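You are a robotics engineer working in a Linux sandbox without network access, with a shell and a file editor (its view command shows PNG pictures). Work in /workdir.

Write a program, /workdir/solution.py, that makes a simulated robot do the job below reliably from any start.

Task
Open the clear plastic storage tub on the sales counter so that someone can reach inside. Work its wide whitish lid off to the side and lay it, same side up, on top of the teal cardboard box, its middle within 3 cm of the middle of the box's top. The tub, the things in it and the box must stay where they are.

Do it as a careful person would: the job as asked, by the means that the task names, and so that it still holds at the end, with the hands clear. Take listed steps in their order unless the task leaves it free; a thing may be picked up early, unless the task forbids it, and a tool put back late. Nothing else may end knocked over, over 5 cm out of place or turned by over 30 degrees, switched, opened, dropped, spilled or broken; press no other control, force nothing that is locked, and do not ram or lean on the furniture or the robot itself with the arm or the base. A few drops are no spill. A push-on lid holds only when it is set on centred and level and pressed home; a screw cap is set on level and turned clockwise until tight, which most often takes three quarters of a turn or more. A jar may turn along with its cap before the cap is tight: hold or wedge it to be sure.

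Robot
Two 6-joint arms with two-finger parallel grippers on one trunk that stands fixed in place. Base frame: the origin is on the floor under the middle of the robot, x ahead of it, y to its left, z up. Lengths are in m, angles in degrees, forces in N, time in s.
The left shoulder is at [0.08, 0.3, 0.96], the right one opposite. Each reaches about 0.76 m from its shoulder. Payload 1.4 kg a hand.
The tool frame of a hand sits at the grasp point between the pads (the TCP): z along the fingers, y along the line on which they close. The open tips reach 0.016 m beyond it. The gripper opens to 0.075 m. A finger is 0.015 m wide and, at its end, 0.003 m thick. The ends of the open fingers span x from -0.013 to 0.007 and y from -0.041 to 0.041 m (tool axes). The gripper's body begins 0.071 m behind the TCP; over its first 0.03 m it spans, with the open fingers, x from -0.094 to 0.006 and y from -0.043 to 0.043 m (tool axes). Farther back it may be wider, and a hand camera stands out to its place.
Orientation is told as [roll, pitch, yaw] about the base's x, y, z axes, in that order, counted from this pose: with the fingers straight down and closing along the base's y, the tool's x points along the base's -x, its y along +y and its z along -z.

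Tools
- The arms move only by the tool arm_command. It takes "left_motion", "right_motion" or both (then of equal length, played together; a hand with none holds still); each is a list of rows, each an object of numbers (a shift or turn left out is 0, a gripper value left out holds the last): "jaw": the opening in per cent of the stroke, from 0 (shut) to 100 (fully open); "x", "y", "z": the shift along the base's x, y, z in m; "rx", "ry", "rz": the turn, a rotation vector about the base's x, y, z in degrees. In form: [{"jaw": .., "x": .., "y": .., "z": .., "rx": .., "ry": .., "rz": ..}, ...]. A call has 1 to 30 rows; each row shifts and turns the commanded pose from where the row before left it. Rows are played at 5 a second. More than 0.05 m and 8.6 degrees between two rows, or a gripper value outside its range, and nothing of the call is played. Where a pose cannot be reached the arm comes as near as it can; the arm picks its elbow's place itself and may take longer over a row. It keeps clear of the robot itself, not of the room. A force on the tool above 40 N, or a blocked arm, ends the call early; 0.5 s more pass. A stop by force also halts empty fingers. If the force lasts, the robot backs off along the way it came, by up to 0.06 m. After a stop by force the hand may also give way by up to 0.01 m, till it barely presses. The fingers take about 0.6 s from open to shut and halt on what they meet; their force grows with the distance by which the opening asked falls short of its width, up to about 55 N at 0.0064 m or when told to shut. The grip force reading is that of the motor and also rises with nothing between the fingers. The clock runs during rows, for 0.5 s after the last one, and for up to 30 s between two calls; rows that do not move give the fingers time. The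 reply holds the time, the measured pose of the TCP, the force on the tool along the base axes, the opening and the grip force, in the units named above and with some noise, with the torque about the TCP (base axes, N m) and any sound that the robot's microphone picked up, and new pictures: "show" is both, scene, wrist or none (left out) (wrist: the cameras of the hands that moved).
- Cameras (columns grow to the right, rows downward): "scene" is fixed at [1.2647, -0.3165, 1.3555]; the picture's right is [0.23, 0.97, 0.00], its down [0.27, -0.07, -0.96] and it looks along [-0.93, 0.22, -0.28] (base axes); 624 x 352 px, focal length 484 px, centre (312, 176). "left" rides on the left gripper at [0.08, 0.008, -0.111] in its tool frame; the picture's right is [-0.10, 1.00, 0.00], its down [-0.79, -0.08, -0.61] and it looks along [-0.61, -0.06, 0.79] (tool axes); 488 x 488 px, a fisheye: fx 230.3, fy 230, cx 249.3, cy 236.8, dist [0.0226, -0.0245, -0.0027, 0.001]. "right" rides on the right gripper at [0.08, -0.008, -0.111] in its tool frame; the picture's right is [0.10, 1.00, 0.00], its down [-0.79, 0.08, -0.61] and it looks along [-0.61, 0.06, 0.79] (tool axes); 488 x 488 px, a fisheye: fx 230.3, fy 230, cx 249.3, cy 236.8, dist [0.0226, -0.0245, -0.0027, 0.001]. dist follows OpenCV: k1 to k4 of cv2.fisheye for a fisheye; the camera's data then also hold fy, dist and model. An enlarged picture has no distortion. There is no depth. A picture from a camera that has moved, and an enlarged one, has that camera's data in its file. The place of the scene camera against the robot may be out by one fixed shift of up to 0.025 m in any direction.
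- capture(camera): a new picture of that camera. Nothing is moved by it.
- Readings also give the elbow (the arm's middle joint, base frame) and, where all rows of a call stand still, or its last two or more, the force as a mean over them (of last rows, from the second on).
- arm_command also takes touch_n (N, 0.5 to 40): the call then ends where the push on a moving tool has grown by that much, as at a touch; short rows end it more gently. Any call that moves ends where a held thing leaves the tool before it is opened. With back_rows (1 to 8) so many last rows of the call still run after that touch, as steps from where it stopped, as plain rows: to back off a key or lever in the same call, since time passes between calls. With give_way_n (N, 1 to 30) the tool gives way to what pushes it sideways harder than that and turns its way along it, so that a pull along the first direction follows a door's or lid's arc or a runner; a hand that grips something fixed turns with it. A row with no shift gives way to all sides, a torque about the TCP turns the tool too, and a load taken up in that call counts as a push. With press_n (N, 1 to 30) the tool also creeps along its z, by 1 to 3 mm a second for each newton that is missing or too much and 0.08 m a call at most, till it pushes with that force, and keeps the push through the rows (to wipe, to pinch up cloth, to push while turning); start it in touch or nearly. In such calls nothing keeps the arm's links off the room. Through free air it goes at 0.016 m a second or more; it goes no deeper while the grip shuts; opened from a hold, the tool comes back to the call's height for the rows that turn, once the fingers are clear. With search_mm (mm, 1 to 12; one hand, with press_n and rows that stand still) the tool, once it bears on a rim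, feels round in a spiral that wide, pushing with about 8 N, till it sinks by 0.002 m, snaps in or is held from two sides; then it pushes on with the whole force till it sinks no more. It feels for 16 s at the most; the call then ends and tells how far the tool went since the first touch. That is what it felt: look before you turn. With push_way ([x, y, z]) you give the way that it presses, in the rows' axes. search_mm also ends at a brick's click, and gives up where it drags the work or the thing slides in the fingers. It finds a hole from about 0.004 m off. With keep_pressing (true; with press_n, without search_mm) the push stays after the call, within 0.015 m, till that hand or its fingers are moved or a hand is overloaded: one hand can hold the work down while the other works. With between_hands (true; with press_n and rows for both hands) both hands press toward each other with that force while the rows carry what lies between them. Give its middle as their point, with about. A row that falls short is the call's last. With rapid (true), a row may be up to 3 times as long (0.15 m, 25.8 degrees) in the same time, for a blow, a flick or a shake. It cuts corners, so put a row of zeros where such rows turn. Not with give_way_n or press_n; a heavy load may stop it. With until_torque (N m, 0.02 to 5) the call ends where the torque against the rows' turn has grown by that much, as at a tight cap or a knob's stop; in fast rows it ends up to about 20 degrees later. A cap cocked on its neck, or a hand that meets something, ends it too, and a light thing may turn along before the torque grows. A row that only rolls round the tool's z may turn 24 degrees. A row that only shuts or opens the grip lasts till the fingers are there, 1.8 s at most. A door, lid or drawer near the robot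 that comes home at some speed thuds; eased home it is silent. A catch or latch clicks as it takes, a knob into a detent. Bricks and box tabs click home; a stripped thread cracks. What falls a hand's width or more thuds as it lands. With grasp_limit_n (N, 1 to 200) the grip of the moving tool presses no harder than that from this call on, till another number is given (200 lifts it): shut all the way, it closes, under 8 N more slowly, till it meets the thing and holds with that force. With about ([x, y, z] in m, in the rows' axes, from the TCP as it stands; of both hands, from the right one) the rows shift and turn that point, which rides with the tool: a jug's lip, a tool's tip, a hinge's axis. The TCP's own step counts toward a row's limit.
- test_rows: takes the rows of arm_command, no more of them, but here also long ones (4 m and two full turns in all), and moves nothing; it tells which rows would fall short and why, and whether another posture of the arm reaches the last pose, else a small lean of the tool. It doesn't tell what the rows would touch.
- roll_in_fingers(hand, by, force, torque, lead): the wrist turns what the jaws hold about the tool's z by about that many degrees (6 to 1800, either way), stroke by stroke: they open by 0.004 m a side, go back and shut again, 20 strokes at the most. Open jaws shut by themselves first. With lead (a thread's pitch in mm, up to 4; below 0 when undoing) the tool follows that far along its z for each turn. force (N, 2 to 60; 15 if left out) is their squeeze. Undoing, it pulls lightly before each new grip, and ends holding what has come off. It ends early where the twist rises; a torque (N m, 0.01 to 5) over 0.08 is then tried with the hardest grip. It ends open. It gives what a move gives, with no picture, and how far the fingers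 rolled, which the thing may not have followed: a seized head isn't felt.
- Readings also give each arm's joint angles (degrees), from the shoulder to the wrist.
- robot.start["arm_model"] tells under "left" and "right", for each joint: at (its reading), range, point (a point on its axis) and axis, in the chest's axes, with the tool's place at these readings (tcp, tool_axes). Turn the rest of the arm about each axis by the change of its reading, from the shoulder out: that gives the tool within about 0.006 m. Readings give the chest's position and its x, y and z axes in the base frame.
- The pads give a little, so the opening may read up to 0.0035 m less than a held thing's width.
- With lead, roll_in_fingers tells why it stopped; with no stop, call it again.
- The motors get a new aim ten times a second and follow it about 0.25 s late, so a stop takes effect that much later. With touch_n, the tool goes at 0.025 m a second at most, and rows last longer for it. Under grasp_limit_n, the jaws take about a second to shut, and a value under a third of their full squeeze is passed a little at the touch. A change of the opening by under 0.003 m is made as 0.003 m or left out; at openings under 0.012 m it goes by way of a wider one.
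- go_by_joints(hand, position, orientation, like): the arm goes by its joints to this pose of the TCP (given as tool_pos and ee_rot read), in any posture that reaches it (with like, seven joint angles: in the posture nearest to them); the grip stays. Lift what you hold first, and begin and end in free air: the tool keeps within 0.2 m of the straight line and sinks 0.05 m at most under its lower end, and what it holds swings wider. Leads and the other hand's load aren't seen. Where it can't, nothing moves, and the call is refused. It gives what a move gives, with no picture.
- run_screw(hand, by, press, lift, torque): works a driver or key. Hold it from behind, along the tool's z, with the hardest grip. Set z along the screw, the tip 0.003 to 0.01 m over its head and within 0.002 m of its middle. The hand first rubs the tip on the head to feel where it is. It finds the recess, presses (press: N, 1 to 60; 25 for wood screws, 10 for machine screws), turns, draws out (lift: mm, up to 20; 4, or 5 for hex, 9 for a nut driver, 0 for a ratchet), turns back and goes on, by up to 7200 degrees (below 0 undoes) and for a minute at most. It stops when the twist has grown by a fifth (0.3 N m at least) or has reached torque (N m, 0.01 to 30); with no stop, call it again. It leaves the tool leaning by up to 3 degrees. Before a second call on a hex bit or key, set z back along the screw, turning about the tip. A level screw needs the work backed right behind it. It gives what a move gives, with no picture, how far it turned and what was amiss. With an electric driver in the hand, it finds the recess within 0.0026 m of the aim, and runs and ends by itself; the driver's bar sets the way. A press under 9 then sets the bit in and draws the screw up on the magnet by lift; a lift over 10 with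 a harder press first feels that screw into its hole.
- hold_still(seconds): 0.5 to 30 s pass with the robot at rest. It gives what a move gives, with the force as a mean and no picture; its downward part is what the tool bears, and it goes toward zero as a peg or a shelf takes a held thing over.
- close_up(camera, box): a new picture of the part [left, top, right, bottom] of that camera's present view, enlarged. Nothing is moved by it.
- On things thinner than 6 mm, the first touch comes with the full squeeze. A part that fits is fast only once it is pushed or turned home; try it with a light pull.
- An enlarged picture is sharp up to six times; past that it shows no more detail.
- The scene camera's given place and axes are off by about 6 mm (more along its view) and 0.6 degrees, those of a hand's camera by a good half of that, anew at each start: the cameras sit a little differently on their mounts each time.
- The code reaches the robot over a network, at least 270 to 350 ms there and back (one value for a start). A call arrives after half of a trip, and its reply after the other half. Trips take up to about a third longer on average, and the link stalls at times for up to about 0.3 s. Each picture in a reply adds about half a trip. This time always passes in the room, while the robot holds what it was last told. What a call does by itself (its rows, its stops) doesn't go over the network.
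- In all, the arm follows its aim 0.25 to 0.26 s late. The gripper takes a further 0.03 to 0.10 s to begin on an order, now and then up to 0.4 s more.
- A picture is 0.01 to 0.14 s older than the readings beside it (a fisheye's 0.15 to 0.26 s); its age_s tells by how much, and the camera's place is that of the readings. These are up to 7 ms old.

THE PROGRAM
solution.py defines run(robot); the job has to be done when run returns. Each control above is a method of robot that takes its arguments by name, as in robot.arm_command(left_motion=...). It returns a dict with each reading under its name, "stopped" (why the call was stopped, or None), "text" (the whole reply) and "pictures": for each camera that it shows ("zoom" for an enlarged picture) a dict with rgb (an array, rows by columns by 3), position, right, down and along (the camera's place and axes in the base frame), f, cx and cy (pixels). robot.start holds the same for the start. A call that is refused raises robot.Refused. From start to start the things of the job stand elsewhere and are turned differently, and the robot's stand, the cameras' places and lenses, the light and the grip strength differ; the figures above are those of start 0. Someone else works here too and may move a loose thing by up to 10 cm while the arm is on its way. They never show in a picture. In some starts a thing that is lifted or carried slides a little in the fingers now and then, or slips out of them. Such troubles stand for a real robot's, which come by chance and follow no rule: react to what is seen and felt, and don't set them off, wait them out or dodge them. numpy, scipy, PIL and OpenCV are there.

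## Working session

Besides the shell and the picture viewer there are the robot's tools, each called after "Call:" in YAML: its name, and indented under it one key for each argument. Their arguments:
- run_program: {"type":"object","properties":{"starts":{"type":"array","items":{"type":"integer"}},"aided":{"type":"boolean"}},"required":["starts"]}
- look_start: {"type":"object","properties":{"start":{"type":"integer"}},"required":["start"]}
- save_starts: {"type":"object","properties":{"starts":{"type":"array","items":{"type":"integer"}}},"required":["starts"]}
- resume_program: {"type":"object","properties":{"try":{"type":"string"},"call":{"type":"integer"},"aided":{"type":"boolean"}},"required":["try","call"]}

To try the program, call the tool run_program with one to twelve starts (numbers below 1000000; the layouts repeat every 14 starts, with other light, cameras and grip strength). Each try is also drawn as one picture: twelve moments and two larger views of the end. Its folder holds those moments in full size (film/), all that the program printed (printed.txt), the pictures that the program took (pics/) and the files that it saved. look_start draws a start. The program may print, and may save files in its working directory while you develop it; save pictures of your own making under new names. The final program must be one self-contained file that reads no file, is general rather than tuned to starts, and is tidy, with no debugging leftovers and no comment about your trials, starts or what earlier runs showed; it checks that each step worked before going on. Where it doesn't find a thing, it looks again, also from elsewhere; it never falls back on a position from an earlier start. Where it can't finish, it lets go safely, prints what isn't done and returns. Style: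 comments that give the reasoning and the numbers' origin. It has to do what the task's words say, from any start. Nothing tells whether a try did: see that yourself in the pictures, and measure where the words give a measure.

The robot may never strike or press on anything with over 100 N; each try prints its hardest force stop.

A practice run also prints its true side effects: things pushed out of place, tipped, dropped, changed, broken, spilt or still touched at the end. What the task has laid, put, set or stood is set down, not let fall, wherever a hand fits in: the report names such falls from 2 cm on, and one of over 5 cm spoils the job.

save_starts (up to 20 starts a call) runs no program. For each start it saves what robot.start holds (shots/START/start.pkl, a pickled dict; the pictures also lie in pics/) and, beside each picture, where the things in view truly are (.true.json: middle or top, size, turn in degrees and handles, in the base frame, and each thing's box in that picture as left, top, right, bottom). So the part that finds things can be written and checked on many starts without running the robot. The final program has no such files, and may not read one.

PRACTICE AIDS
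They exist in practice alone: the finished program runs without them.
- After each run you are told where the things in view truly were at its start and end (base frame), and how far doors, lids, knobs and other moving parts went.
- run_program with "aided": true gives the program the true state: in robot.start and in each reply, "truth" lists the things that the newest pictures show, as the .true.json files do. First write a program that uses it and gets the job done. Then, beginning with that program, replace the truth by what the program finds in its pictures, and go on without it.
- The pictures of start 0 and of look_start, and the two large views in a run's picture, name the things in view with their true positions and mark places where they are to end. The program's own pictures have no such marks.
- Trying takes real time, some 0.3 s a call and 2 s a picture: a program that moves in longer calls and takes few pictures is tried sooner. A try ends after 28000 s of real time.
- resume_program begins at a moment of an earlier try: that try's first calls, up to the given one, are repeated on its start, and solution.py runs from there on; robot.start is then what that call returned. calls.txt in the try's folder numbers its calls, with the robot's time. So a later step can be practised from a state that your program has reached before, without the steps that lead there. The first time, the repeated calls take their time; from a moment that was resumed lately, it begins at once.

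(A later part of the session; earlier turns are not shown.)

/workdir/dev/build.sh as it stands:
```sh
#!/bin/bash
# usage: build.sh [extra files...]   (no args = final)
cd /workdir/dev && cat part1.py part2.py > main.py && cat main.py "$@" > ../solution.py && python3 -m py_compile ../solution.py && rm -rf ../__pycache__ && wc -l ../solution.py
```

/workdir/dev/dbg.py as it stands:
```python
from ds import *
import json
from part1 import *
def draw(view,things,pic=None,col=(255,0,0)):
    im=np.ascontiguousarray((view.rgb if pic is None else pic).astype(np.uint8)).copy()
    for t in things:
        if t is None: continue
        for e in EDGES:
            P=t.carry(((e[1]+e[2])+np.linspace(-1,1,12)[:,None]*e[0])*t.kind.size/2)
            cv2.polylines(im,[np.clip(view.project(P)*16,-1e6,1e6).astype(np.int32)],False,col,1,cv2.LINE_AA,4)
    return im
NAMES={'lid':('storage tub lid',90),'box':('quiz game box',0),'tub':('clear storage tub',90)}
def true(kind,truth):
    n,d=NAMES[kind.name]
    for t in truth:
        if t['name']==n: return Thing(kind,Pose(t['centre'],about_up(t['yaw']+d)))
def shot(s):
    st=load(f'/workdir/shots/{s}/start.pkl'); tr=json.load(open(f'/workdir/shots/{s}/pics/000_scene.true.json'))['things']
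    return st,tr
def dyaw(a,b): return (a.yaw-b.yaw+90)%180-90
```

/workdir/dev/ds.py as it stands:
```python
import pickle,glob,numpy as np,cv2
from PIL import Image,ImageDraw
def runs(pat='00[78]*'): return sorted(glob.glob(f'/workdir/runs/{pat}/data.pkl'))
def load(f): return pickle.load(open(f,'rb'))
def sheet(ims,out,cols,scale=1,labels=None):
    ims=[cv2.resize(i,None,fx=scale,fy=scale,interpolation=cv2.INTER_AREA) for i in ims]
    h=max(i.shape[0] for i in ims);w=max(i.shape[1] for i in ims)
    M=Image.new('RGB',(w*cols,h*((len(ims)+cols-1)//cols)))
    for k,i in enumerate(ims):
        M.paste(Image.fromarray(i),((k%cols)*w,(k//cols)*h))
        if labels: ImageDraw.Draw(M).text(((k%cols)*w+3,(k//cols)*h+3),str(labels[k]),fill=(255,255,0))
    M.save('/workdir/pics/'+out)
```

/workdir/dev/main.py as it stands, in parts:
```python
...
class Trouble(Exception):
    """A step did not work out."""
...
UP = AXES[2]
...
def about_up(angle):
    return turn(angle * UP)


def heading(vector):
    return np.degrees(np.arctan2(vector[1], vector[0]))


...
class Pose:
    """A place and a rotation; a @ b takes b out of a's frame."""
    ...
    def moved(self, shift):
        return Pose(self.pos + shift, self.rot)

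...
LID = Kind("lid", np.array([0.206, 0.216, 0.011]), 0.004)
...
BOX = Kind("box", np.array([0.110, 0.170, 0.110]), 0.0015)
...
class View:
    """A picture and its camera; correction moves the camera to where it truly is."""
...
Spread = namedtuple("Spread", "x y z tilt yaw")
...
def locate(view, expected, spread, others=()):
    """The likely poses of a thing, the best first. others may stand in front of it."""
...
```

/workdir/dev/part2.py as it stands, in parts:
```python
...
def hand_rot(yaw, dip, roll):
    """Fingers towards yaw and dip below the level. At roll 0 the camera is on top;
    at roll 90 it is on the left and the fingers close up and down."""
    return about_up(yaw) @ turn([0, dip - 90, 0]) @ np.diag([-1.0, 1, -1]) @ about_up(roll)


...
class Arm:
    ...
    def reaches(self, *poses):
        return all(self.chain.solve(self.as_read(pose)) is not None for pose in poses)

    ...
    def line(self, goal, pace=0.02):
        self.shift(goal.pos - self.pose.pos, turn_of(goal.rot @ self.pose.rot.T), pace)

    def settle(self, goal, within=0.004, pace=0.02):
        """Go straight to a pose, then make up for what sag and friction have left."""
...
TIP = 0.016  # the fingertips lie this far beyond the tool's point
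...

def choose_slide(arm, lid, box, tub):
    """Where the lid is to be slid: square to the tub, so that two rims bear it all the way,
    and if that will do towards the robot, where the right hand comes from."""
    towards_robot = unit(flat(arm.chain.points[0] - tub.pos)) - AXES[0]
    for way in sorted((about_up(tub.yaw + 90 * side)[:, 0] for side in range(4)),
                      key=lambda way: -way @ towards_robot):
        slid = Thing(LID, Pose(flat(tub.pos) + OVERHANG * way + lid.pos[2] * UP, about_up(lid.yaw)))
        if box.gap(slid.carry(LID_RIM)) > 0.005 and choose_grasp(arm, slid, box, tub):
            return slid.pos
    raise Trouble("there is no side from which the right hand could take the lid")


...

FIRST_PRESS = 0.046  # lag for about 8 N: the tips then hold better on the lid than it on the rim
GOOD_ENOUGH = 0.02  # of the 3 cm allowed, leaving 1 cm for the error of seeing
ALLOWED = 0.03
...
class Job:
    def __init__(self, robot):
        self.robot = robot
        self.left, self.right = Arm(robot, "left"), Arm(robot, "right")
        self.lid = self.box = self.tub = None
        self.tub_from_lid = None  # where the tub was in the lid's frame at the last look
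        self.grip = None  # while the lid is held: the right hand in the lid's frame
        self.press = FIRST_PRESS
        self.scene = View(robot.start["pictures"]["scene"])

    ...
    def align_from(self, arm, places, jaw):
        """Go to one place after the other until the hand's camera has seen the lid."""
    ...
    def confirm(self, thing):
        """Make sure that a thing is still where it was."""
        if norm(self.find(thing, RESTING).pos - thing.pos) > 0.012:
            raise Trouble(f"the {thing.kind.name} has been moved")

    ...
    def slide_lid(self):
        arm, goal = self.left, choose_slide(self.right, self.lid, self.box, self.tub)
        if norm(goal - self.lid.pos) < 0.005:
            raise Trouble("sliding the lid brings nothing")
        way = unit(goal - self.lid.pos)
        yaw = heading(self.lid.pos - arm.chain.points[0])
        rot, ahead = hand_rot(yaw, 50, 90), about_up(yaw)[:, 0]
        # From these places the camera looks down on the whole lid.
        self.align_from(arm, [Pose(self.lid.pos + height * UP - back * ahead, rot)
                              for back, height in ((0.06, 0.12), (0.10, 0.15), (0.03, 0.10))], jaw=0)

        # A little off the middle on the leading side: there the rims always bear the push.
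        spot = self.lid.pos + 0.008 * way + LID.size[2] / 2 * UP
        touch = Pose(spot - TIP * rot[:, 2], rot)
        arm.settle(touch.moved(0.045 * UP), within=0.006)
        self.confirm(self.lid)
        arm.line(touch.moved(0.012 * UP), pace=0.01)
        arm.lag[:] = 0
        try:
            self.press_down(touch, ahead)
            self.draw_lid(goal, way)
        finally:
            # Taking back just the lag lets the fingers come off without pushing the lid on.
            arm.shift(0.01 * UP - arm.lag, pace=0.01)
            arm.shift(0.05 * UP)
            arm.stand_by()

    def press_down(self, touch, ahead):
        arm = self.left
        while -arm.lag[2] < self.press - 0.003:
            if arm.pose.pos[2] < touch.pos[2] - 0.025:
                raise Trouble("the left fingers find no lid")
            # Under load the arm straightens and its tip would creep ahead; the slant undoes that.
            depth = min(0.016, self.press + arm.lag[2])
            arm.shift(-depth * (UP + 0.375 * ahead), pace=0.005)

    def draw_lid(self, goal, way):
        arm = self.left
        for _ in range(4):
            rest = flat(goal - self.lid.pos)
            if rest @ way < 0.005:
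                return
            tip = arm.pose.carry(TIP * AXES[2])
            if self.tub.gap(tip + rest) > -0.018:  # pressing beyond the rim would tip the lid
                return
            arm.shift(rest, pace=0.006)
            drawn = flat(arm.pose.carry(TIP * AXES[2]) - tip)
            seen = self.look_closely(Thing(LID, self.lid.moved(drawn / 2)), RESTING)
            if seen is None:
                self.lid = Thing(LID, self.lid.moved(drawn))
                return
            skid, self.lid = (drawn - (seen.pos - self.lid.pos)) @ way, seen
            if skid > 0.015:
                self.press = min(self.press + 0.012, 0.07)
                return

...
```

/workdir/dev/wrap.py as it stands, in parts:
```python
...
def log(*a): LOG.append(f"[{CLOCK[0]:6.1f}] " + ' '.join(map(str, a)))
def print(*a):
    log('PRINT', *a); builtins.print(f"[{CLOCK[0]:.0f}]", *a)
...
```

```bash
cd /workdir/dev && python3 - <<'E'
s=open('part2.py').read()
old=s[s.index('        yaw = heading(self.lid.pos - arm.chain.points[0])'):s.index('        arm.lag[:] = 0\n        try:')]
new='''        yaw = heading(self.lid.pos - arm.chain.points[0])
        ahead = about_up(yaw)[:, 0]
        # From these places the camera looks down on the whole lid.
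        self.align_from(arm, [Pose(self.lid.pos + height * UP - back * ahead, hand_rot(yaw, 50, 90))
                              for back, height in ((0.06, 0.12), (0.10, 0.14), (0.16, 0.16))], jaw=0)

        # A little off the middle on the leading side: there the rims always bear the push.
        spot = self.lid.pos + 0.008 * way + LID.size[2] / 2 * UP
        dips = SHALLOW_DIPS if self.skids % 2 else STEEP_DIPS + SHALLOW_DIPS
        touch = tips_at(arm, spot, yaw, dips)
        dips = range(round(dip_of(touch)), 25, -2)  # higher up, the wrist cannot bend down as far
        arm.settle(tips_at(arm, spot + 0.045 * UP, yaw, dips), within=0.006)
        self.confirm(self.lid)
        arm.line(tips_at(arm, spot + 0.015 * UP, yaw, dips), pace=0.01)
        arm.line(touch.moved(0.008 * UP), pace=0.01)
'''
s=s.replace(old,new)
s=s.replace('''        while -arm.lag[2] < self.press - 0.003:''','''        press = PRESS + 0.005 * self.skids
        while -arm.lag[2] < press - 0.003:''').replace("depth = min(0.016, self.press + arm.lag[2])","depth = min(0.012, press + arm.lag[2])")
s=s.replace("                self.press = min(self.press + 0.012, 0.07)\n","                self.skids += 1\n")
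s=s.replace("        self.press = FIRST_PRESS\n","        self.skids = 0  # how often the fingertips have skidded over the lid\n")
s=s.replace('''FIRST_PRESS = 0.046  # lag for about 8 N: the tips then hold better on the lid than it on the rim
''','''PRESS = 0.022  # lag for about 4 N, twice the lid's weight: the pads then take it along
''')
s=s.replace('''def choose_slide(''','''# Between 38 and 44 degrees the finger's smooth tip bears on the lid instead of its pad, and
# skids. The press flattens the hand by 4 degrees, so these dips keep well to either side.
STEEP_DIPS = [58, 56, 54, 52]
SHALLOW_DIPS = [35]


def tips_at(arm, spot, yaw, dips):
    """The hand with its fingertips at a spot, at the first of the dips that the arm can take."""
    for dip in dips:
        rot = hand_rot(yaw, dip, 90)
        if arm.reaches(hand := Pose(spot - TIP * rot[:, 2], rot)):
            return hand
    raise Trouble(f"the lid is out of the {arm.hand} arm's reach")


def choose_slide(''')
s=s.replace("dips = range(round(dip_of(touch)), 25, -2)  #","dips = range(round(touch.tilt) - 90, 25, -2)  #")
open('part2.py','w').write(s)
E
python3 --version; ./build.sh wrap.py
```

```text
Python 3.13.15
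1061 ../solution.py
```

Call:
run_program:
  starts: [100,101,102,103,105,110]
  aided: true

```text
start 100: the program ran to its end; ended at 110 s after 64 calls; force stops 0; side effects: none; picture: runs/017_start100/film.png
truly, at the start (base frame, m): storage tub lid middle [0.6, 0.15, 1.035], turned -90.0 degrees; quiz game box middle [0.626, -0.285, 0.975], turned 99.0 degrees; calculator middle [0.527, 0.41, 0.93], turned -85.0 degrees; till void key middle [0.416, 0.581, 1.096], slid to -0.0 (shut 0.0, open 0.002); clear storage tub middle [0.6, 0.15, 0.975], turned -90.0 degrees; bandana middle [0.531, -0.691, 0.92], its own corners [[0.386, -0.544, 0.921], [0.383, -0.825, 0.921], [0.667, -0.833, 0.921], [0.67, -0.551, 0.921]], 100% lying open; till cash drawer middle [0.395, 0.7, 0.956], slid to 0.0 (shut 0.0, open 0.3)
truly, at the end (base frame, m): storage tub lid middle [0.627, -0.284, 1.035], turned -65.0 degrees; quiz game box middle [0.626, -0.285, 0.975], turned 99.0 degrees; calculator middle [0.527, 0.41, 0.93], turned -85.0 degrees; wooden block middle [0.583, 0.188, 0.979], turned -92.0 degrees; wooden block middle [0.581, 0.157, 0.979], turned -92.0 degrees; bandana middle [0.531, -0.691, 0.92], its own corners [[0.386, -0.544, 0.921], [0.383, -0.825, 0.921], [0.667, -0.833, 0.921], [0.67, -0.551, 0.921]], 100% lying open
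truly, parts that move: till void key slides from 0 (shut) to 2 (open) mm: -0 at the start, -0 to -0 on the way, -0 at the end; till cash drawer slides from 0 (shut) to 300 (open) mm: 0 at the start, 0 to 0 on the way, 0 at the end; till cash key slides from 0 (shut) to 2 (open) mm: -0 at the start, -0 to -0 on the way, -0 at the end
[107] Done: the lid lies on the box, 2 mm from its middle.

start 101: the program ran to its end; ended at 102 s after 62 calls; force stops 0; side effects: none; picture: runs/017_start101/film.png
truly, at the start (base frame, m): storage tub lid middle [0.55, 0.15, 1.035], turned -90.0 degrees; quiz game box middle [0.556, -0.137, 0.975], turned 93.0 degrees; calculator middle [0.49, 0.41, 0.93], turned -85.0 degrees; clear storage tub middle [0.55, 0.15, 0.975], turned -90.0 degrees; bandana middle [0.481, -0.691, 0.92], its own corners [[0.336, -0.544, 0.921], [0.333, -0.825, 0.921], [0.617, -0.833, 0.921], [0.62, -0.551, 0.921]], 100% lying open; till cash drawer middle [0.345, 0.7, 0.956], slid to 0.0 (shut 0.0, open 0.3)
truly, at the end (base frame, m): storage tub lid middle [0.551, -0.137, 1.035], turned -75.0 degrees; quiz game box middle [0.556, -0.137, 0.975], turned 93.0 degrees; calculator middle [0.49, 0.41, 0.93], turned -85.0 degrees; wooden block middle [0.533, 0.188, 0.979], turned -92.0 degrees; wooden block middle [0.531, 0.157, 0.979], turned -92.0 degrees; desk sign middle [0.592, 0.167, 0.988], turned -95.0 degrees; bandana middle [0.481, -0.691, 0.92], its own corners [[0.336, -0.544, 0.921], [0.333, -0.825, 0.921], [0.617, -0.833, 0.921], [0.62, -0.551, 0.921]], 100% lying open; clear storage tub middle [0.55, 0.15, 0.975], turned -90.0 degrees
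truly, parts that move: till cash drawer slides from 0 (shut) to 300 (open) mm: 0 at the start, 0 to 0 on the way, 0 at the end; till void key slides from 0 (shut) to 2 (open) mm: -0 at the start, -0 to -0 on the way, -0 at the end; till cash key slides from 0 (shut) to 2 (open) mm: -0 at the start, -0 to -0 on the way, -0 at the end
[99] Done: the lid lies on the box, 2 mm from its middle.

start 102: the program ran to its end; ended at 96 s after 63 calls; force stops 0; side effects: none; picture: runs/017_start102/film.png
truly, at the start (base frame, m): storage tub lid middle [0.6, 0.15, 1.035], turned -90.0 degrees; quiz game box middle [0.597, -0.272, 0.975], turned -139.0 degrees; calculator middle [0.5, 0.38, 0.93], turned -85.0 degrees; clear storage tub middle [0.6, 0.15, 0.975], turned -90.0 degrees; bandana middle [0.531, -0.691, 0.92], its own corners [[0.386, -0.544, 0.921], [0.383, -0.825, 0.921], [0.667, -0.833, 0.921], [0.67, -0.551, 0.921]], 100% lying open; till cash drawer middle [0.395, 0.7, 0.956], slid to 0.0 (shut 0.0, open 0.3)
truly, at the end (base frame, m): storage tub lid middle [0.594, -0.285, 1.035], turned -84.0 degrees; quiz game box middle [0.597, -0.272, 0.975], turned -139.0 degrees; calculator middle [0.5, 0.38, 0.93], turned -85.0 degrees; wooden block middle [0.583, 0.188, 0.979], turned -92.0 degrees; wooden block middle [0.581, 0.157, 0.979], turned -92.0 degrees; desk sign middle [0.642, 0.167, 0.988], turned -95.0 degrees; clear storage tub middle [0.6, 0.15, 0.975], turned -90.0 degrees; bandana middle [0.531, -0.691, 0.92], its own corners [[0.386, -0.544, 0.921], [0.383, -0.825, 0.921], [0.667, -0.833, 0.921], [0.67, -0.551, 0.921]], 100% lying open
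truly, parts that move: till cash drawer slides from 0 (shut) to 300 (open) mm: 0 at the start, 0 to 0 on the way, 0 at the end
[94] Done: the lid lies on the box, 13 mm from its middle.

start 103: the program ran to its end; ended at 95 s after 66 calls; force stops 0; side effects: none; picture: runs/017_start103/film.png
truly, at the start (base frame, m): storage tub lid middle [0.6, 0.2, 1.035], turned -90.0 degrees; quiz game box middle [0.603, -0.039, 0.975], turned -165.0 degrees; calculator middle [0.539, 0.46, 0.93], turned -85.0 degrees; clear storage tub middle [0.6, 0.2, 0.975], turned -90.0 degrees; bandana middle [0.531, -0.641, 0.92], its own corners [[0.386, -0.494, 0.921], [0.383, -0.775, 0.921], [0.667, -0.783, 0.921], [0.67, -0.501, 0.921]], 100% lying open
truly, at the end (base frame, m): storage tub lid middle [0.602, -0.038, 1.035], turned -95.0 degrees; quiz game box middle [0.603, -0.039, 0.975], turned -165.0 degrees; wooden block middle [0.583, 0.238, 0.979], turned -92.0 degrees; calculator middle [0.539, 0.46, 0.93], turned -85.0 degrees; wooden block middle [0.581, 0.207, 0.979], turned -92.0 degrees; bandana middle [0.531, -0.641, 0.92], its own corners [[0.386, -0.494, 0.921], [0.383, -0.775, 0.921], [0.667, -0.783, 0.921], [0.67, -0.501, 0.921]], 100% lying open; desk sign middle [0.642, 0.217, 0.988], turned -95.0 degrees; clear storage tub middle [0.6, 0.2, 0.975], turned -90.0 degrees; card stack middle [0.6, 0.22, 0.945], turned -90.0 degrees
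[94] Done: the lid lies on the box, 2 mm from its middle.

start 105: the program ran to its end; ended at 115 s after 64 calls; force stops 0; side effects: none; picture: runs/017_start105/film.png
truly, at the start (base frame, m): storage tub lid middle [0.6, 0.15, 1.035], turned -90.0 degrees; quiz game box middle [0.517, -0.097, 0.975], turned 114.0 degrees; calculator middle [0.457, 0.41, 0.93], turned -85.0 degrees; till void key middle [0.416, 0.581, 1.096], slid to -0.0 (shut 0.0, open 0.002); clear storage tub middle [0.6, 0.15, 0.975], turned -90.0 degrees; bandana middle [0.531, -0.691, 0.92], its own corners [[0.386, -0.544, 0.921], [0.383, -0.825, 0.921], [0.667, -0.833, 0.921], [0.67, -0.551, 0.921]], 100% lying open; till cash drawer middle [0.395, 0.7, 0.956], slid to 0.0 (shut 0.0, open 0.3)
truly, at the end (base frame, m): storage tub lid middle [0.508, -0.096, 1.035], turned -104.0 degrees; quiz game box middle [0.517, -0.097, 0.975], turned 114.0 degrees; calculator middle [0.457, 0.41, 0.93], turned -85.0 degrees; wooden block middle [0.583, 0.188, 0.979], turned -92.0 degrees; wooden block middle [0.581, 0.157, 0.979], turned -92.0 degrees; desk sign middle [0.642, 0.167, 0.988], turned -95.0 degrees; bandana middle [0.531, -0.691, 0.92], its own corners [[0.386, -0.544, 0.921], [0.383, -0.825, 0.921], [0.667, -0.833, 0.921], [0.67, -0.551, 0.921]], 100% lying open; card stack middle [0.6, 0.17, 0.945], turned -90.0 degrees; clear storage tub middle [0.6, 0.15, 0.975], turned -90.0 degrees
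truly, parts that move: till void key slides from 0 (shut) to 2 (open) mm: -0 at the start, -0 to -0 on the way, -0 at the end; till cash drawer slides from 0 (shut) to 300 (open) mm: 0 at the start, 0 to 0 on the way, 0 at the end
[113] Done: the lid lies on the box, 11 mm from its middle.

start 110: the program ran to its end; ended at 102 s after 66 calls; force stops 0; side effects: none; picture: runs/017_start110/film.png
truly, at the start (base frame, m): storage tub lid middle [0.55, 0.2, 1.035], turned -90.0 degrees; quiz game box middle [0.587, -0.07, 0.975], turned 161.0 degrees; calculator middle [0.372, 0.46, 0.93], turned -85.0 degrees; clear storage tub middle [0.55, 0.2, 0.975], turned -90.0 degrees; bandana middle [0.481, -0.641, 0.92], its own corners [[0.336, -0.494, 0.921], [0.333, -0.775, 0.921], [0.617, -0.783, 0.921], [0.62, -0.501, 0.921]], 100% lying open
truly, at the end (base frame, m): storage tub lid middle [0.585, -0.07, 1.035], turned -119.0 degrees; quiz game box middle [0.587, -0.07, 0.975], turned 161.0 degrees; wooden block middle [0.533, 0.238, 0.979], turned -92.0 degrees; calculator middle [0.372, 0.46, 0.93], turned -85.0 degrees; wooden block middle [0.531, 0.207, 0.979], turned -92.0 degrees; desk sign middle [0.592, 0.217, 0.988], turned -95.0 degrees; bandana middle [0.481, -0.641, 0.92], its own corners [[0.336, -0.494, 0.921], [0.333, -0.775, 0.921], [0.617, -0.783, 0.921], [0.62, -0.501, 0.921]], 100% lying open; clear storage tub middle [0.55, 0.2, 0.975], turned -90.0 degrees; note block middle [0.55, 0.135, 0.949], turned -90.0 degrees
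[100] Done: the lid lies on the box, 3 mm from its middle.
```

```bash
cd /workdir; cat > dev/brief.sh <<'E'
#!/bin/bash
# brief.sh rundir : compact log
sed -E 's/ \| box .*//; s/<move_lid//; s/<slide_lid//; s/\{.camera.: .scene., .box.: [^}]*\} //; s/look_closely<//' $1/log.txt | cut -c1-${2:-190}
E
chmod +x dev/brief.sh; dev/brief.sh runs/017_start102 | sed -n '8,200p'
```

```text
[   0.0]    locate lid [624 352] score 0.97 pos [0.5752 0.1563 1.0481] yaw 0.2 tilt 0.6 from-exp [-4.2 -2.  -1.6] err [-24.8   6.3  13.1] 0.2 (0.5s)
[  10.3] l swing<stand_by<hover<align_from n10 d[ 73.  71. 247.] jaw None -> [0.3809, 0.368, 1.2761] [-2.1, -64.3, -17.8] F [-0.9, -3.8, -8.0] gap 0.075 
[  13.8] l swing<hover<align_from n13 d[ 136. -196. -108.] jaw 0 -> [0.5151, 0.175, 1.1732] [40.4, -0.2, -106.7] F [-8.1, 3.1, -8.9] gap 0.0 
[  13.8] capture {'camera': 'left'} view<align_from lid [0.6, 0.15, 1.035] -90.0 0
[  13.8] close_up find<confirm<align_from lid [0.6, 0.15, 1.035] -90.0 0
[  13.8]    locate lid [624 352] score 0.97 pos [0.5754 0.1565 1.0482] yaw 0.1 tilt 0.6 from-exp [0.3 0.2 0.1] err [-24.6   6.5  13.2] 0.1 (0.3s)
[  13.8]    locate lid fish score 0.89 pos [0.6039 0.1372 1.0473] yaw 1.5 tilt 6.2 from-exp [ 28.7 -19.1  -0.7] err [  3.9 -12.8  12.3] 1.5 (0.8s)
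[  13.8]    correct left [-23.5   9.    6.7] [ 5.3  2.  -1.2]
[  17.5] l shift<line<settle n5 d[ 67. -25. -68.] jaw None -> [0.5833, 0.1491, 1.1068] [37.7, -3.8, -104.3] F [-9.4, 3.7, -8.1] gap 0.0 
[  17.5] close_up find<confirm lid [0.6, 0.15, 1.035] -90.0 0
[  17.5]    locate lid [624 352] score 0.95 pos [0.576  0.1568 1.0484] yaw 0.1 tilt 0.6 from-exp [0.8 0.5 0.3] err [-24.    6.8  13.4] 0.1 (0.4s)
[  19.9] l shift<line n4 d[ -1.   0. -31.] jaw None -> [0.5819, 0.1486, 1.0697] [34.1, -4.6, -104.2] F [-11.1, 2.8, -6.2] gap 0.0 
[  20.9] l shift<line n1 d[ 1.  1. -1.] jaw None -> [0.5839, 0.1489, 1.0634] [34.7, -4.8, -104.2] F [11.8, -3.8, 5.1] gap 0.0 
[  22.3] l shift<press_down n3 d[ -4.   1. -12.] jaw None -> [0.5829, 0.1493, 1.0618] [36.7, -5.0, -104.4] F [-0.3, -0.5, 1.0] gap 0.0 
[  23.7] l shift<press_down n3 d[ -4.   1. -12.] jaw None -> [0.5819, 0.1494, 1.0614] [38.7, -5.2, -104.7] F [5.7, -2.3, 6.1] gap 0.0 
[  26.5] l shift<draw_lid n10 d[-58.  -0.   0.] jaw None -> [0.5292, 0.1522, 1.0608] [39.3, -4.7, -104.7] F [6.7, -1.2, 4.2] gap 0.0 
[  26.5] close_up draw_lid lid [0.55, 0.157, 1.035] -90.0 0
[  26.5]    locate lid [624 352] score 0.93 pos [0.5293 0.1651 1.0495] yaw -0.1 tilt 0.5 from-exp [-19.6   7.4   1.5] err [-20.7   8.1  14.5] -0.1 (0.4s)
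[  28.7] l shift<draw_lid n3 d[-12.  -9.   0.] jaw None -> [0.5171, 0.1482, 1.0605] [39.2, -4.1, -103.8] F [6.1, -0.4, 3.7] gap 0.0 
[  28.7] close_up draw_lid lid [0.541, 0.156, 1.035] -90.0 0
[  28.7]    locate lid [624 352] score 0.94 pos [0.5197 0.1643 1.0492] yaw 0.2 tilt 0.5 from-exp [-3.6  1.  -0.3] err [-21.3   8.3  14.2] 0.2 (0.4s)
[  31.1] l shift n4 d[12.  6. 31.] jaw None -> [0.5159, 0.1503, 1.0801] [36.3, -5.1, -104.3] F [-8.3, 2.9, -6.0] gap 0.0 
[  32.5] l shift n3 d[ 0.  0. 50.] jaw None -> [0.517, 0.1497, 1.1315] [36.4, -5.1, -104.3] F [-5.9, 2.2, -6.1] gap 0.0 
[  35.9] l swing<stand_by n13 d[-137.  220.  149.] jaw None -> [0.3813, 0.3687, 1.2742] [0.2, -64.7, -20.7] F [-0.3, -3.2, -4.9] gap 0.0 
[  35.9] close_up find<look_around lid [0.538, 0.156, 1.035] -90.0 0
[  35.9]    locate lid [624 352] score 0.99 pos [0.5153 0.1638 1.049 ] yaw 0.1 tilt 0.6 from-exp [-4.3 -0.5 -0.2] err [-22.7   7.8  14. ] 0.1 (0.4s)
[  35.9] close_up find<look_at_box<look_around lid [0.538, 0.156, 1.035] -90.0 0
[  35.9]    locate box [624 352] score 0.97 pos [ 0.5699 -0.2697  0.9913] yaw 41.4 tilt 0.8 from-exp [0.1 0.1 0. ] err [-27.1   2.3  16.3] 0.4 (0.3s)
[  35.9] capture {'camera': 'scene'} new_scene<look_at_tub<look_at_tub<look_around lid [0.538, 0.156, 1.035] -90.0 0
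[  35.9]    tub [0.5752 0.1563 0.9876] 0.2 
[  40.4] r swing<stand_by<hover<align_from<take_lid n7 d[ 63.  63. 126.] jaw None -> [0.2991, -0.4013, 1.1579] [15.3, -36.4, -35.5] F [1.5, -1.8, 3.4] gap 0.075 
[  44.6] r swing<hover<align_from<take_lid n17 d[101. 483.  51.] jaw 70 -> [0.4018, 0.0813, 1.2133] [80.7, -0.6, -60.4] F [-1.0, -2.5, 0.7] gap 0.053 
[  44.6] capture {'camera': 'right'} view<align_from<take_lid lid [0.538, 0.156, 1.035] -90.0 0
[  44.6] close_up find<confirm<align_from<take_lid lid [0.538, 0.156, 1.035] -90.0 0
[  44.6]    locate lid [624 352] score 0.98 pos [0.5154 0.1637 1.0489] yaw 0.0 tilt 0.5 from-exp [ 0.1 -0.1 -0.1] err [-22.6   7.7  13.9] 0.0 (0.2s)
[  44.6]    locate lid fish score 0.72 pos [0.5558 0.1675 1.0585] yaw -1.9 tilt 8.2 from-exp [40.5  3.7  9.5] err [17.8 11.5 23.5] -1.9 (0.6s)
[  44.6]    correct right [-19.3   8.4  14.5] [-5.6  6.5  1.6]
[  44.6] close_up find<look_at_box<take_lid lid [0.538, 0.156, 1.035] -90.0 0
[  44.6]    locate box [624 352] score 0.95 pos [ 0.5699 -0.2698  0.9913] yaw 41.5 tilt 0.9 from-exp [-0.  -0.1 -0. ] err [-27.1   2.2  16.3] 0.5 (0.2s)
[  50.8] r shift<line<take_lid n6 d[ -19.  -11. -114.] jaw None -> [0.3829, 0.07, 1.1015] [98.6, 2.7, -71.1] F [1.3, -0.3, 2.5] gap 0.053 
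[  52.4] r shift<line<settle<take_lid n4 d[ -1.  -0. -67.] jaw None -> [0.3832, 0.0717, 1.0343] [98.2, 2.7, -71.5] F [2.2, 1.2, 0.4] gap 0.053 
[  52.4] close_up find<confirm<take_lid lid [0.538, 0.156, 1.035] -90.0 0
[  52.4]    locate lid [624 352] score 0.98 pos [0.5155 0.1637 1.0489] yaw 0.1 tilt 0.6 from-exp [ 0.1 -0.  -0. ] err [-22.5   7.7  13.9] 0.1 (0.2s)
[  55.2] r shift<line<settle<take_lid n7 d[70. 24.  0.] jaw None -> [0.4483, 0.0928, 1.0336] [98.0, 3.1, -71.6] F [-4.2, -2.8, 2.3] gap 0.053 
[  56.2] r shift<line<settle<take_lid n1 d[4. 3. 1.] jaw None -> [0.4523, 0.096, 1.035] [98.0, 3.1, -71.5] F [-4.1, -3.1, 2.0] gap 0.053 
[  57.4] r set_jaw<take_lid n1 d[0. 0. 0.] jaw 30 -> [0.4521, 0.0966, 1.0371] [98.4, 3.7, -71.0] F [-2.6, -2.0, 0.4] gap 0.0232 
[  58.6] r set_jaw<take_lid n1 d[0. 0. 0.] jaw 0 -> [0.4519, 0.0969, 1.046] [100.0, 4.4, -70.7] F [-1.7, -1.9, 0.7] gap 0.0104 
[  60.4] r shift<line<settle<lift_lid n5 d[ 0.  0. 50.] jaw None -> [0.4547, 0.0999, 1.0607] [94.9, 1.3, -71.1] F [-0.1, 0.2, -3.8] gap 0.0104 
[  61.9] r shift<line<settle<lift_lid n4 d[-3. -3. 35.] jaw None -> [0.4517, 0.0977, 1.0938] [99.2, 4.1, -70.9] F [-0.8, -2.8, -1.5] gap 0.0104 
[  61.9] close_up look_at_held_lid<lift_lid lid [0.536, 0.156, 1.09] -90.0 7
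[  61.9]    locate lid [624 352] score 0.95 pos [0.5152 0.1649 1.1031] yaw 0.4 tilt 6.9 from-exp [ 0.9 -1.2 -7.2] err [-20.8   8.9  13.1] 0.4 (0.2s)
[  61.9] close_up find<look_at_box lid [0.536, 0.156, 1.09] -90.0 7
[  61.9]    locate box [624 352] score 0.96 pos [ 0.5699 -0.2697  0.9914] yaw 41.4 tilt 0.8 from-exp [0.  0.1 0. ] err [-27.1   2.3  16.4] 0.4 (0.2s)
[  61.9] capture {'camera': 'scene'} new_scene<look_at_tub<look_at_tub lid [0.536, 0.156, 1.09] -90.0 7
[  61.9]    tub [0.5752 0.1563 0.9876] 0.2 
[  69.1] r shift<line<settle<set_lid_on_box n23 d[  61. -441.   25.] jaw None -> [0.5116, -0.3439, 1.1358] [94.9, 7.4, -67.1] F [-3.8, 2.0, -0.3] gap 0.0104 
[  70.1] r shift<line<settle<set_lid_on_box n1 d[  1.   1. -17.] jaw None -> [0.5126, -0.3426, 1.12] [92.7, 5.3, -66.1] F [-2.2, 1.1, 0.4] gap 0.0104 
[  70.1] close_up look_at_held_lid<set_lid_on_box lid [0.585, -0.279, 1.114] -85.0 4
[  70.1]    locate lid [624 352] score 0.95 pos [ 0.5616 -0.2713  1.1314] yaw 4.3 tilt 3.6 from-exp [-8.  -2.5 12.7] err [-23.4   7.7  17.4] -0.7 (0.3s)
[  70.1] close_up find<set_lid_on_box lid [0.585, -0.279, 1.114] -85.0 4
[  70.1]    locate box [624 352] score 0.86 pos [ 0.5703 -0.2694  0.991 ] yaw 41.6 tilt 0.9 from-exp [ 0.4  0.3 -0.4] err [-26.7   2.6  16. ] 0.6 (0.2s)
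[  72.8] r shift<line<settle<set_lid_on_box n3 d[  9.  -6. -42.] jaw None -> [0.5221, -0.3501, 1.0828] [92.3, 1.7, -66.2] F [1.1, 0.7, 2.2] gap 0.0104 
[  73.8] r shift<line<settle<set_lid_on_box n1 d[-1.  2. -5.] jaw None -> [0.5216, -0.3492, 1.0768] [92.2, 1.7, -66.2] F [1.0, -0.2, 2.2] gap 0.0104 
[  73.8] close_up look_at_held_lid<set_lid_on_box lid [0.594, -0.286, 1.069] -85.0 1
[  73.8]    locate lid [624 352] score 0.97 pos [ 0.5707 -0.2792  1.0865] yaw 4.0 tilt 0.3 from-exp [ 0.5 -1.5  0.7] err [-23.3   6.8  17.5] -1.0 (0.4s)
[  76.0] r shift<line<lower_lid<set_lid_on_box n3 d[  0.   1. -23.] jaw None -> [0.5211, -0.3488, 1.0525] [91.9, 1.4, -65.8] F [-2.8, 2.5, 1.5] gap 0.0104 
[  77.2] r shift<lower_lid<set_lid_on_box n2 d[ 0.  0. -6.] jaw None -> [0.522, -0.3495, 1.0482] [92.1, 1.2, -65.8] F [1.9, 0.7, 0.5] gap 0.0104 
[  78.4] r shift<lower_lid<set_lid_on_box n2 d[ 0.  0. -6.] jaw None -> [0.5222, -0.349, 1.0451] [92.4, 0.9, -65.8] F [-0.7, -0.5, 0.5] gap 0.0104 
[  79.6] r shift<lower_lid<set_lid_on_box n2 d[ 0.  0. -6.] jaw None -> [0.5223, -0.349, 1.0442] [92.9, 1.0, -65.7] F [0.3, 0.7, 3.7] gap 0.0104 
[  79.6] close_up look_at_held_lid<set_lid_on_box lid [0.594, -0.285, 1.037] -84.0 1
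[  79.6]    locate lid [624 352] score 0.96 pos [ 0.5747 -0.2759  1.0558] yaw 4.7 tilt 1.0 from-exp [3.8 2.4 1.2] err [-19.3   9.1  18.8] -1.3 (0.4s)
[  79.6] close_up look_at_box<set_lid_on_box lid [0.594, -0.285, 1.037] -84.0 1
[  79.6]    locate box [624 352] score 0.98 pos [ 0.5713 -0.2681  0.9924] yaw 41.2 tilt 0.9 from-exp [1.  1.3 1.4] err [-25.7   3.9  17.4] 0.2 (0.2s)
[  82.5] r set_jaw<withdraw n1 d[0. 0. 0.] jaw 22 -> [0.5221, -0.3492, 1.0441] [93.0, 0.8, -65.8] F [0.4, 1.1, 2.7] gap 0.0164 
[  84.1] r set_jaw<withdraw n1 d[0. 0. 0.] jaw 95 -> [0.522, -0.3493, 1.0437] [93.0, 0.5, -65.8] F [0.6, -0.1, 3.8] gap 0.071 
[  85.3] r shift<line<withdraw n2 d[0. 0. 6.] jaw None -> [0.5214, -0.3486, 1.0473] [97.8, 2.3, -65.5] F [-0.1, 0.1, 4.0] gap 0.071 
[  87.7] r shift<line<withdraw n8 d[-85. -42.   3.] jaw None -> [0.4401, -0.3901, 1.0433] [97.4, 3.3, -65.9] F [2.5, -2.5, -1.5] gap 0.071 
[  89.7] r shift<withdraw n6 d[  0.   0. 110.] jaw None -> [0.4364, -0.3894, 1.1498] [97.5, 3.3, -65.9] F [1.7, 0.1, -3.6] gap 0.071 
[  93.7] r swing<stand_by<withdraw n16 d[-136.  -11.   10.] jaw None -> [0.2995, -0.4028, 1.1647] [16.2, -36.8, -34.9] F [-2.8, 0.1, -6.1] gap 0.071 
[  93.7] close_up find<look_around lid [0.594, -0.285, 1.035] -84.0 0
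[  93.7]    locate lid [624 352] score 0.92 pos [ 0.5673 -0.2804  1.0525] yaw 6.1 tilt 0.8 from-exp [-7.3 -4.4 -0.4] err [-26.7   4.6  17.5] 0.1 (0.2s)
[  93.7] close_up look_at_box<look_around lid [0.594, -0.285, 1.035] -84.0 0
[  93.7]    locate box [624 352] score 0.98 pos [ 0.5716 -0.2677  0.9926] yaw 41.1 tilt 0.8 from-exp [0.3 0.4 0.2] err [-25.4   4.3  17.6] 0.1 (0.2s)
[  93.7] capture {'camera': 'scene'} new_scene<look_at_tub<look_at_tub<look_around lid [0.594, -0.285, 1.035] -84.0 0
[  93.7]    tub [0.5752 0.1563 0.9876] 0.2 
[  93.7] PRINT Done: the lid lies on the box, 13 mm from its middle.
```

```bash
cd /workdir && for d in runs/017*; do echo == $d; grep -E "locate|correct|CHANGED|!!" $d/log.txt | grep -oE "(lid|box) (fish|\[624 352\]) score [0-9.]+|err .*\]|correct.*|CHANGED|!!.*" | paste -sd' ' | sed -E 's/\[624 352\] //g; s/score //g; s/err //g; s/ +/ /g' | fold -w 230; done
```

```text
== runs/017_start100
box 0.95 [ 5. -6.2 6.8] box 0.98 [ 5.2 -6.2 6.8] lid 0.98 [ 7.6 -7.2 8.9] lid 0.99 [ 8. -7.9 9.2] lid 0.98 [ 8.2 -8.2 9.3] lid fish 0.96 [ -8.1 11.8 -14.9] correct left [ 6.5 -20. 18.9] [ 0.7 -3.4 -1.1] lid 0.97 [ 7.9 -7.9 9.1] li
d 0.89 [ 7.9 -7.3 9.2] lid 0.91 [ 9.1 -9.1 9.5] lid 0.98 [ 8.4 -7.6 9. ] box 0.98 [ 5.2 -6.2 6.7] lid 0.98 [ 7.9 -6.8 8.8] lid fish 0.90 [ 3.1 7.5 20.2] correct right [ 5.1 -7.7 -6.1] [-1.2 1.4 -2.1] box 0.98 [ 5.2 -6.2 6.8] lid 0
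.99 [ 8.2 -7.1 8.9] lid 0.97 [ 7.7 -7.2 7.8] box 0.98 [ 5.2 -6.3 6.8] lid 0.95 [ 6.5 -8.1 8.2] box 0.94 [ 5.3 -6.2 6.8] lid 0.99 [ 6.7 -8.2 7.9] lid 0.99 [ 6.5 -8. 7.3] box 0.92 [ 4.6 -5.7 6.1] lid 0.99 [ 5.8 -7.3 8.2] box 0.94 [ 
4.6 -5.8 6.3]
== runs/017_start101
box 0.93 [-22.8 -9.5 4.2] box 0.95 [-21.6 -10.2 4.9] lid 0.98 [-18.1 -13. 5.7] lid 0.99 [-19.2 -11.2 5. ] lid 0.97 [-19. -11.5 5.1] lid fish 0.95 [-1. 1.6 -1.9] correct left [-18.3 -14.6 6.9] [-0.9 0.1 2.8] lid 0.97 [-19.2 -11.5 4
.9] lid 0.91 [-19.2 -11.3 5.7] lid 0.92 [-19. -11. 5.4] lid 0.99 [-19.1 -11.6 5.5] box 0.95 [-21.5 -10.2 4.9] lid 0.99 [-19.2 -11.7 5.4] lid fish 0.91 [ 0.6 10. 17. ] correct right [-15.9 -14.4 -3.1] [-3.1 0.9 0.6] box 0.95 [-21.6
 -10.2 4.9] lid 0.99 [-19.1 -11.7 5.5] lid 0.99 [-18.1 -11.4 5.1] box 0.95 [-21.5 -10.2 4.9] lid 0.98 [-17.4 -10.7 6.9] box 0.88 [-21.6 -10.1 4.7] lid 1.00 [-17.6 -11.8 7. ] lid 0.99 [-17. -12.4 7.6] box 0.86 [-22.3 -9.7 4.2] lid 
0.98 [-19. -11. 6.8] box 0.92 [-22.5 -9.6 4.1]
== runs/017_start102
box 0.95 [-28. 2. 15.9] box 0.96 [-27.2 2.3 16.3] lid 0.94 [-20.6 8.3 14.7] lid 0.97 [-24.8 6.3 13.1] lid 0.97 [-24.6 6.5 13.2] lid fish 0.89 [ 3.9 -12.8 12.3] correct left [-23.5 9. 6.7] [ 5.3 2. -1.2] lid 0.95 [-24. 6.8 13.4] li
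d 0.93 [-20.7 8.1 14.5] lid 0.94 [-21.3 8.3 14.2] lid 0.99 [-22.7 7.8 14. ] box 0.97 [-27.1 2.3 16.3] lid 0.98 [-22.6 7.7 13.9] lid fish 0.72 [17.8 11.5 23.5] correct right [-19.3 8.4 14.5] [-5.6 6.5 1.6] box 0.95 [-27.1 2.2 16.3]
 lid 0.98 [-22.5 7.7 13.9] lid 0.95 [-20.8 8.9 13.1] box 0.96 [-27.1 2.3 16.4] lid 0.95 [-23.4 7.7 17.4] box 0.86 [-26.7 2.6 16. ] lid 0.97 [-23.3 6.8 17.5] lid 0.96 [-19.3 9.1 18.8] box 0.98 [-25.7 3.9 17.4] lid 0.92 [-26.7 4.6 1
7.5] box 0.98 [-25.4 4.3 17.6]
== runs/017_start103
box 0.88 [28.3 -7.3 10.3] box 0.90 [28.8 -7.5 10.5] lid 0.91 [30.7 -7.9 10.4] lid 0.93 [33.2 -7.3 10.5] lid 0.95 [27.4 -7. 9.4] lid fish 0.94 [ -7. -2.2 -30.1] correct left [26. -5.7 31.5] [-0.1 -4.1 0.5] lid 0.90 [38.5 -8.8 12.3]
 lid 0.87 [32.1 -8.7 10.4] lid 0.89 [31.9 -8.2 10.4] lid 0.97 [31.1 -7.5 10.1] box 0.90 [29.1 -7.4 10.6] lid 0.97 [30.7 -7.4 10. ] lid fish 0.93 [10.6 -2.5 7.2] correct right [22.7 -3.6 4.8] [-1.9 -0.5 2.4] box 0.91 [29.1 -7.4 10.
6] lid 0.97 [30.9 -7.4 10. ] lid 0.98 [31.5 -7.7 9.5] box 0.91 [28.8 -7.4 10.5] lid 0.98 [30.4 -6.5 12. ] box 0.86 [28.9 -7.4 10.6] lid 0.99 [31.4 -6.4 11.6] lid 0.99 [31.4 -6.4 11.9] box 0.87 [31. -7.3 12.1] lid 0.99 [31.4 -6.3 1
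2.3] box 0.87 [31.2 -7.4 12.3]
== runs/017_start105
box 0.69 [ -8.1 -13.9 12.9] box 0.74 [ -7.4 -13.6 13.3] lid 0.96 [ -1.7 -11.6 12.8] lid 0.94 [ -2.5 -12.3 12.1] lid 0.93 [ -1.8 -11.8 12.5] lid fish 0.84 [ 8.3 -4.5 5.6] correct left [-4.9 -3.9 10.1] [-2.4 2.5 1.3] lid 0.93 [ -1.4
 -11.5 12.8] lid 0.87 [ -1.2 -10.6 12.9] lid 0.91 [ -1. -10.8 13.2] lid 0.95 [ -3. -12.2 11.9] box 0.98 [ -7.5 -13.7 13.2] lid 0.96 [ -3.1 -12.4 11.9] lid fish 0.57 [ 2.9 -3.4 -18.2] lid 0.96 [ -3.1 -12.4 11.8] lid fish 0.76 [0.6 
3.8 3.4] correct right [ 3.5 -4.5 11. ] [-2.9 2.2 -1.9] box 0.98 [ -7.4 -13.6 13.3] lid 0.96 [ -3. -12.4 11.9] lid 0.91 [ 0.6 -9.4 12.3] box 0.97 [ -7.4 -13.6 13.3] lid 0.98 [-2.5 -9.5 15.6] box 0.96 [ -7.9 -14. 12.8] lid 0.98 [ -
3.4 -10.2 15.5] lid 0.98 [ -9.9 -13.5 12.5] box 0.45 [ -7.7 -13.6 12.7] lid 0.96 [ -9.3 -13.3 13.4] box 0.45 [ -7.6 -13.4 12.8]
== runs/017_start110
box 0.95 [-23.7 -2.3 -4.2] box 0.96 [-23.5 -2.1 -4.1] lid 0.98 [-22.8 -2.2 0.4] lid 0.99 [-22.6 -2.1 0.2] lid 0.99 [-22.8 -2.2 0.2] lid fish 0.88 [ 9.5 -3.5 13.6] correct left [-24.9 1.3 -7.6] [-3.8 4.3 4.8] lid 0.99 [-22.9 -2.2 0
.1] lid 0.94 [-22.4 -2.4 0.4] lid 0.97 [-22.7 -2.8 0.3] lid 0.99 [-22.3 -2.4 0.3] box 0.96 [-23.6 -2.1 -4.1] lid 0.99 [-22.4 -2.4 0.3] lid fish 0.94 [-1.1 -1.4 -6.5] correct right [-23.9 -4.8 2.2] [ 1.3 -0.9 0. ] box 0.96 [-23.5 -
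2. -4.1] lid 0.99 [-22.4 -2.4 0.4] lid 0.99 [-22.3 -3.3 -0.6] box 0.96 [-23.4 -2. -4. ] lid 0.97 [-12.6 3.8 -1.2] box 0.93 [-23.3 -2. -3.9] lid 0.99 [-19.5 -1.9 -2.7] lid 1.00 [-20.7 -2.1 -2.7] box 0.92 [-24.4 -2.4 -4.6] lid 0.99 
[-20.1 -1.8 -2.3] box 0.93 [-24.6 -2.5 -4.7]
```

```bash
cd /workdir/dev && cat > t15.py <<'E'
import sys
from dbg import *
import re
ims=[];labs=[]
for d in sys.argv[1:]:
    D=load(f'/workdir/runs/{d}/data.pkl'); L=open(f'/workdir/runs/{d}/log.txt').read().split('\n')
    for n,who,pics,tr in D:
        for h in('left','right'):
            if h in pics:
                v=View(pics[h]); lid=true(LID,list(tr.values())); box=true(BOX,list(tr.values()))
                r=locate(v,lid,Spread(0.02,0.02,0.02,4,4),[box])
                print(d,h,[(round(t.score,2),np.round((t.pos-lid.pos)*1000),round(t.tilt,1)) for t in r[:4]])
                ims.append(draw(v,[r[0]],pics[h]['rgb'])); labs.append(f'{d} {h} {r[0].score:.2f}')
sheet(ims,'t15.png',3,1,labs)
E
OMP_NUM_THREADS=1 python3 t15.py 017_start102 017_start105 017_start100
```

```text
017_start102 left [(np.float64(0.89), array([  4., -13.,  12.]), np.float64(6.3)), (np.float64(0.89), array([  4., -13.,  12.]), np.float64(6.3)), (np.float64(0.53), array([ 2., 35., 11.]), np.float64(5.5)), (np.float64(0.52), array([  9., -18., -30.]), np.float64(4.8))]
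017_start102 right [(np.float64(0.92), array([ 4., 13., 26.]), np.float64(4.3)), (np.float64(0.75), array([21., 11., 21.]), np.float64(8.9)), (np.float64(0.66), array([-45.,  21.,  67.]), np.float64(5.4)), (np.float64(0.57), array([-49., -38.,  63.]), np.float64(5.9))]
017_start105 left [(np.float64(0.84), array([ 8., -5.,  5.]), np.float64(3.0)), (np.float64(0.69), array([-2., -4., 10.]), np.float64(5.7)), (np.float64(0.69), array([-2., -4., 10.]), np.float64(5.8)), (np.float64(0.69), array([-2., -4., 10.]), np.float64(5.7))]
017_start105 right [(np.float64(0.57), array([  3.,  -3., -18.]), np.float64(6.7)), (np.float64(0.57), array([  3.,  -3., -18.]), np.float64(6.8)), (np.float64(0.57), array([  3.,  -4., -17.]), np.float64(6.0)), (np.float64(0.57), array([30.,  1.,  0.]), np.float64(2.4))]
017_start105 right [(np.float64(0.77), array([1., 4., 3.]), np.float64(3.1)), (np.float64(0.77), array([0., 4., 3.]), np.float64(3.1)), (np.float64(0.58), array([ 12., -23.,  -6.]), np.float64(7.2)), (np.float64(0.57), array([49.,  3., -4.]), np.float64(3.4))]
017_start100 left [(np.float64(0.97), array([ -8.,  12., -15.]), np.float64(3.4)), (np.float64(0.97), array([ -8.,  12., -15.]), np.float64(3.4)), (np.float64(0.75), array([-16.,  78.,  62.]), np.float64(2.5)), (np.float64(0.64), array([-10.,  11.,  20.]), np.float64(2.8))]
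017_start100 right [(np.float64(0.9), array([ 3.,  7., 20.]), np.float64(2.1)), (np.float64(0.9), array([ 3.,  7., 20.]), np.float64(2.0)), (np.float64(0.65), array([-23., -29.,  48.]), np.float64(2.2)), (np.float64(0.65), array([-23., -29.,  49.]), np.float64(2.2))]
```

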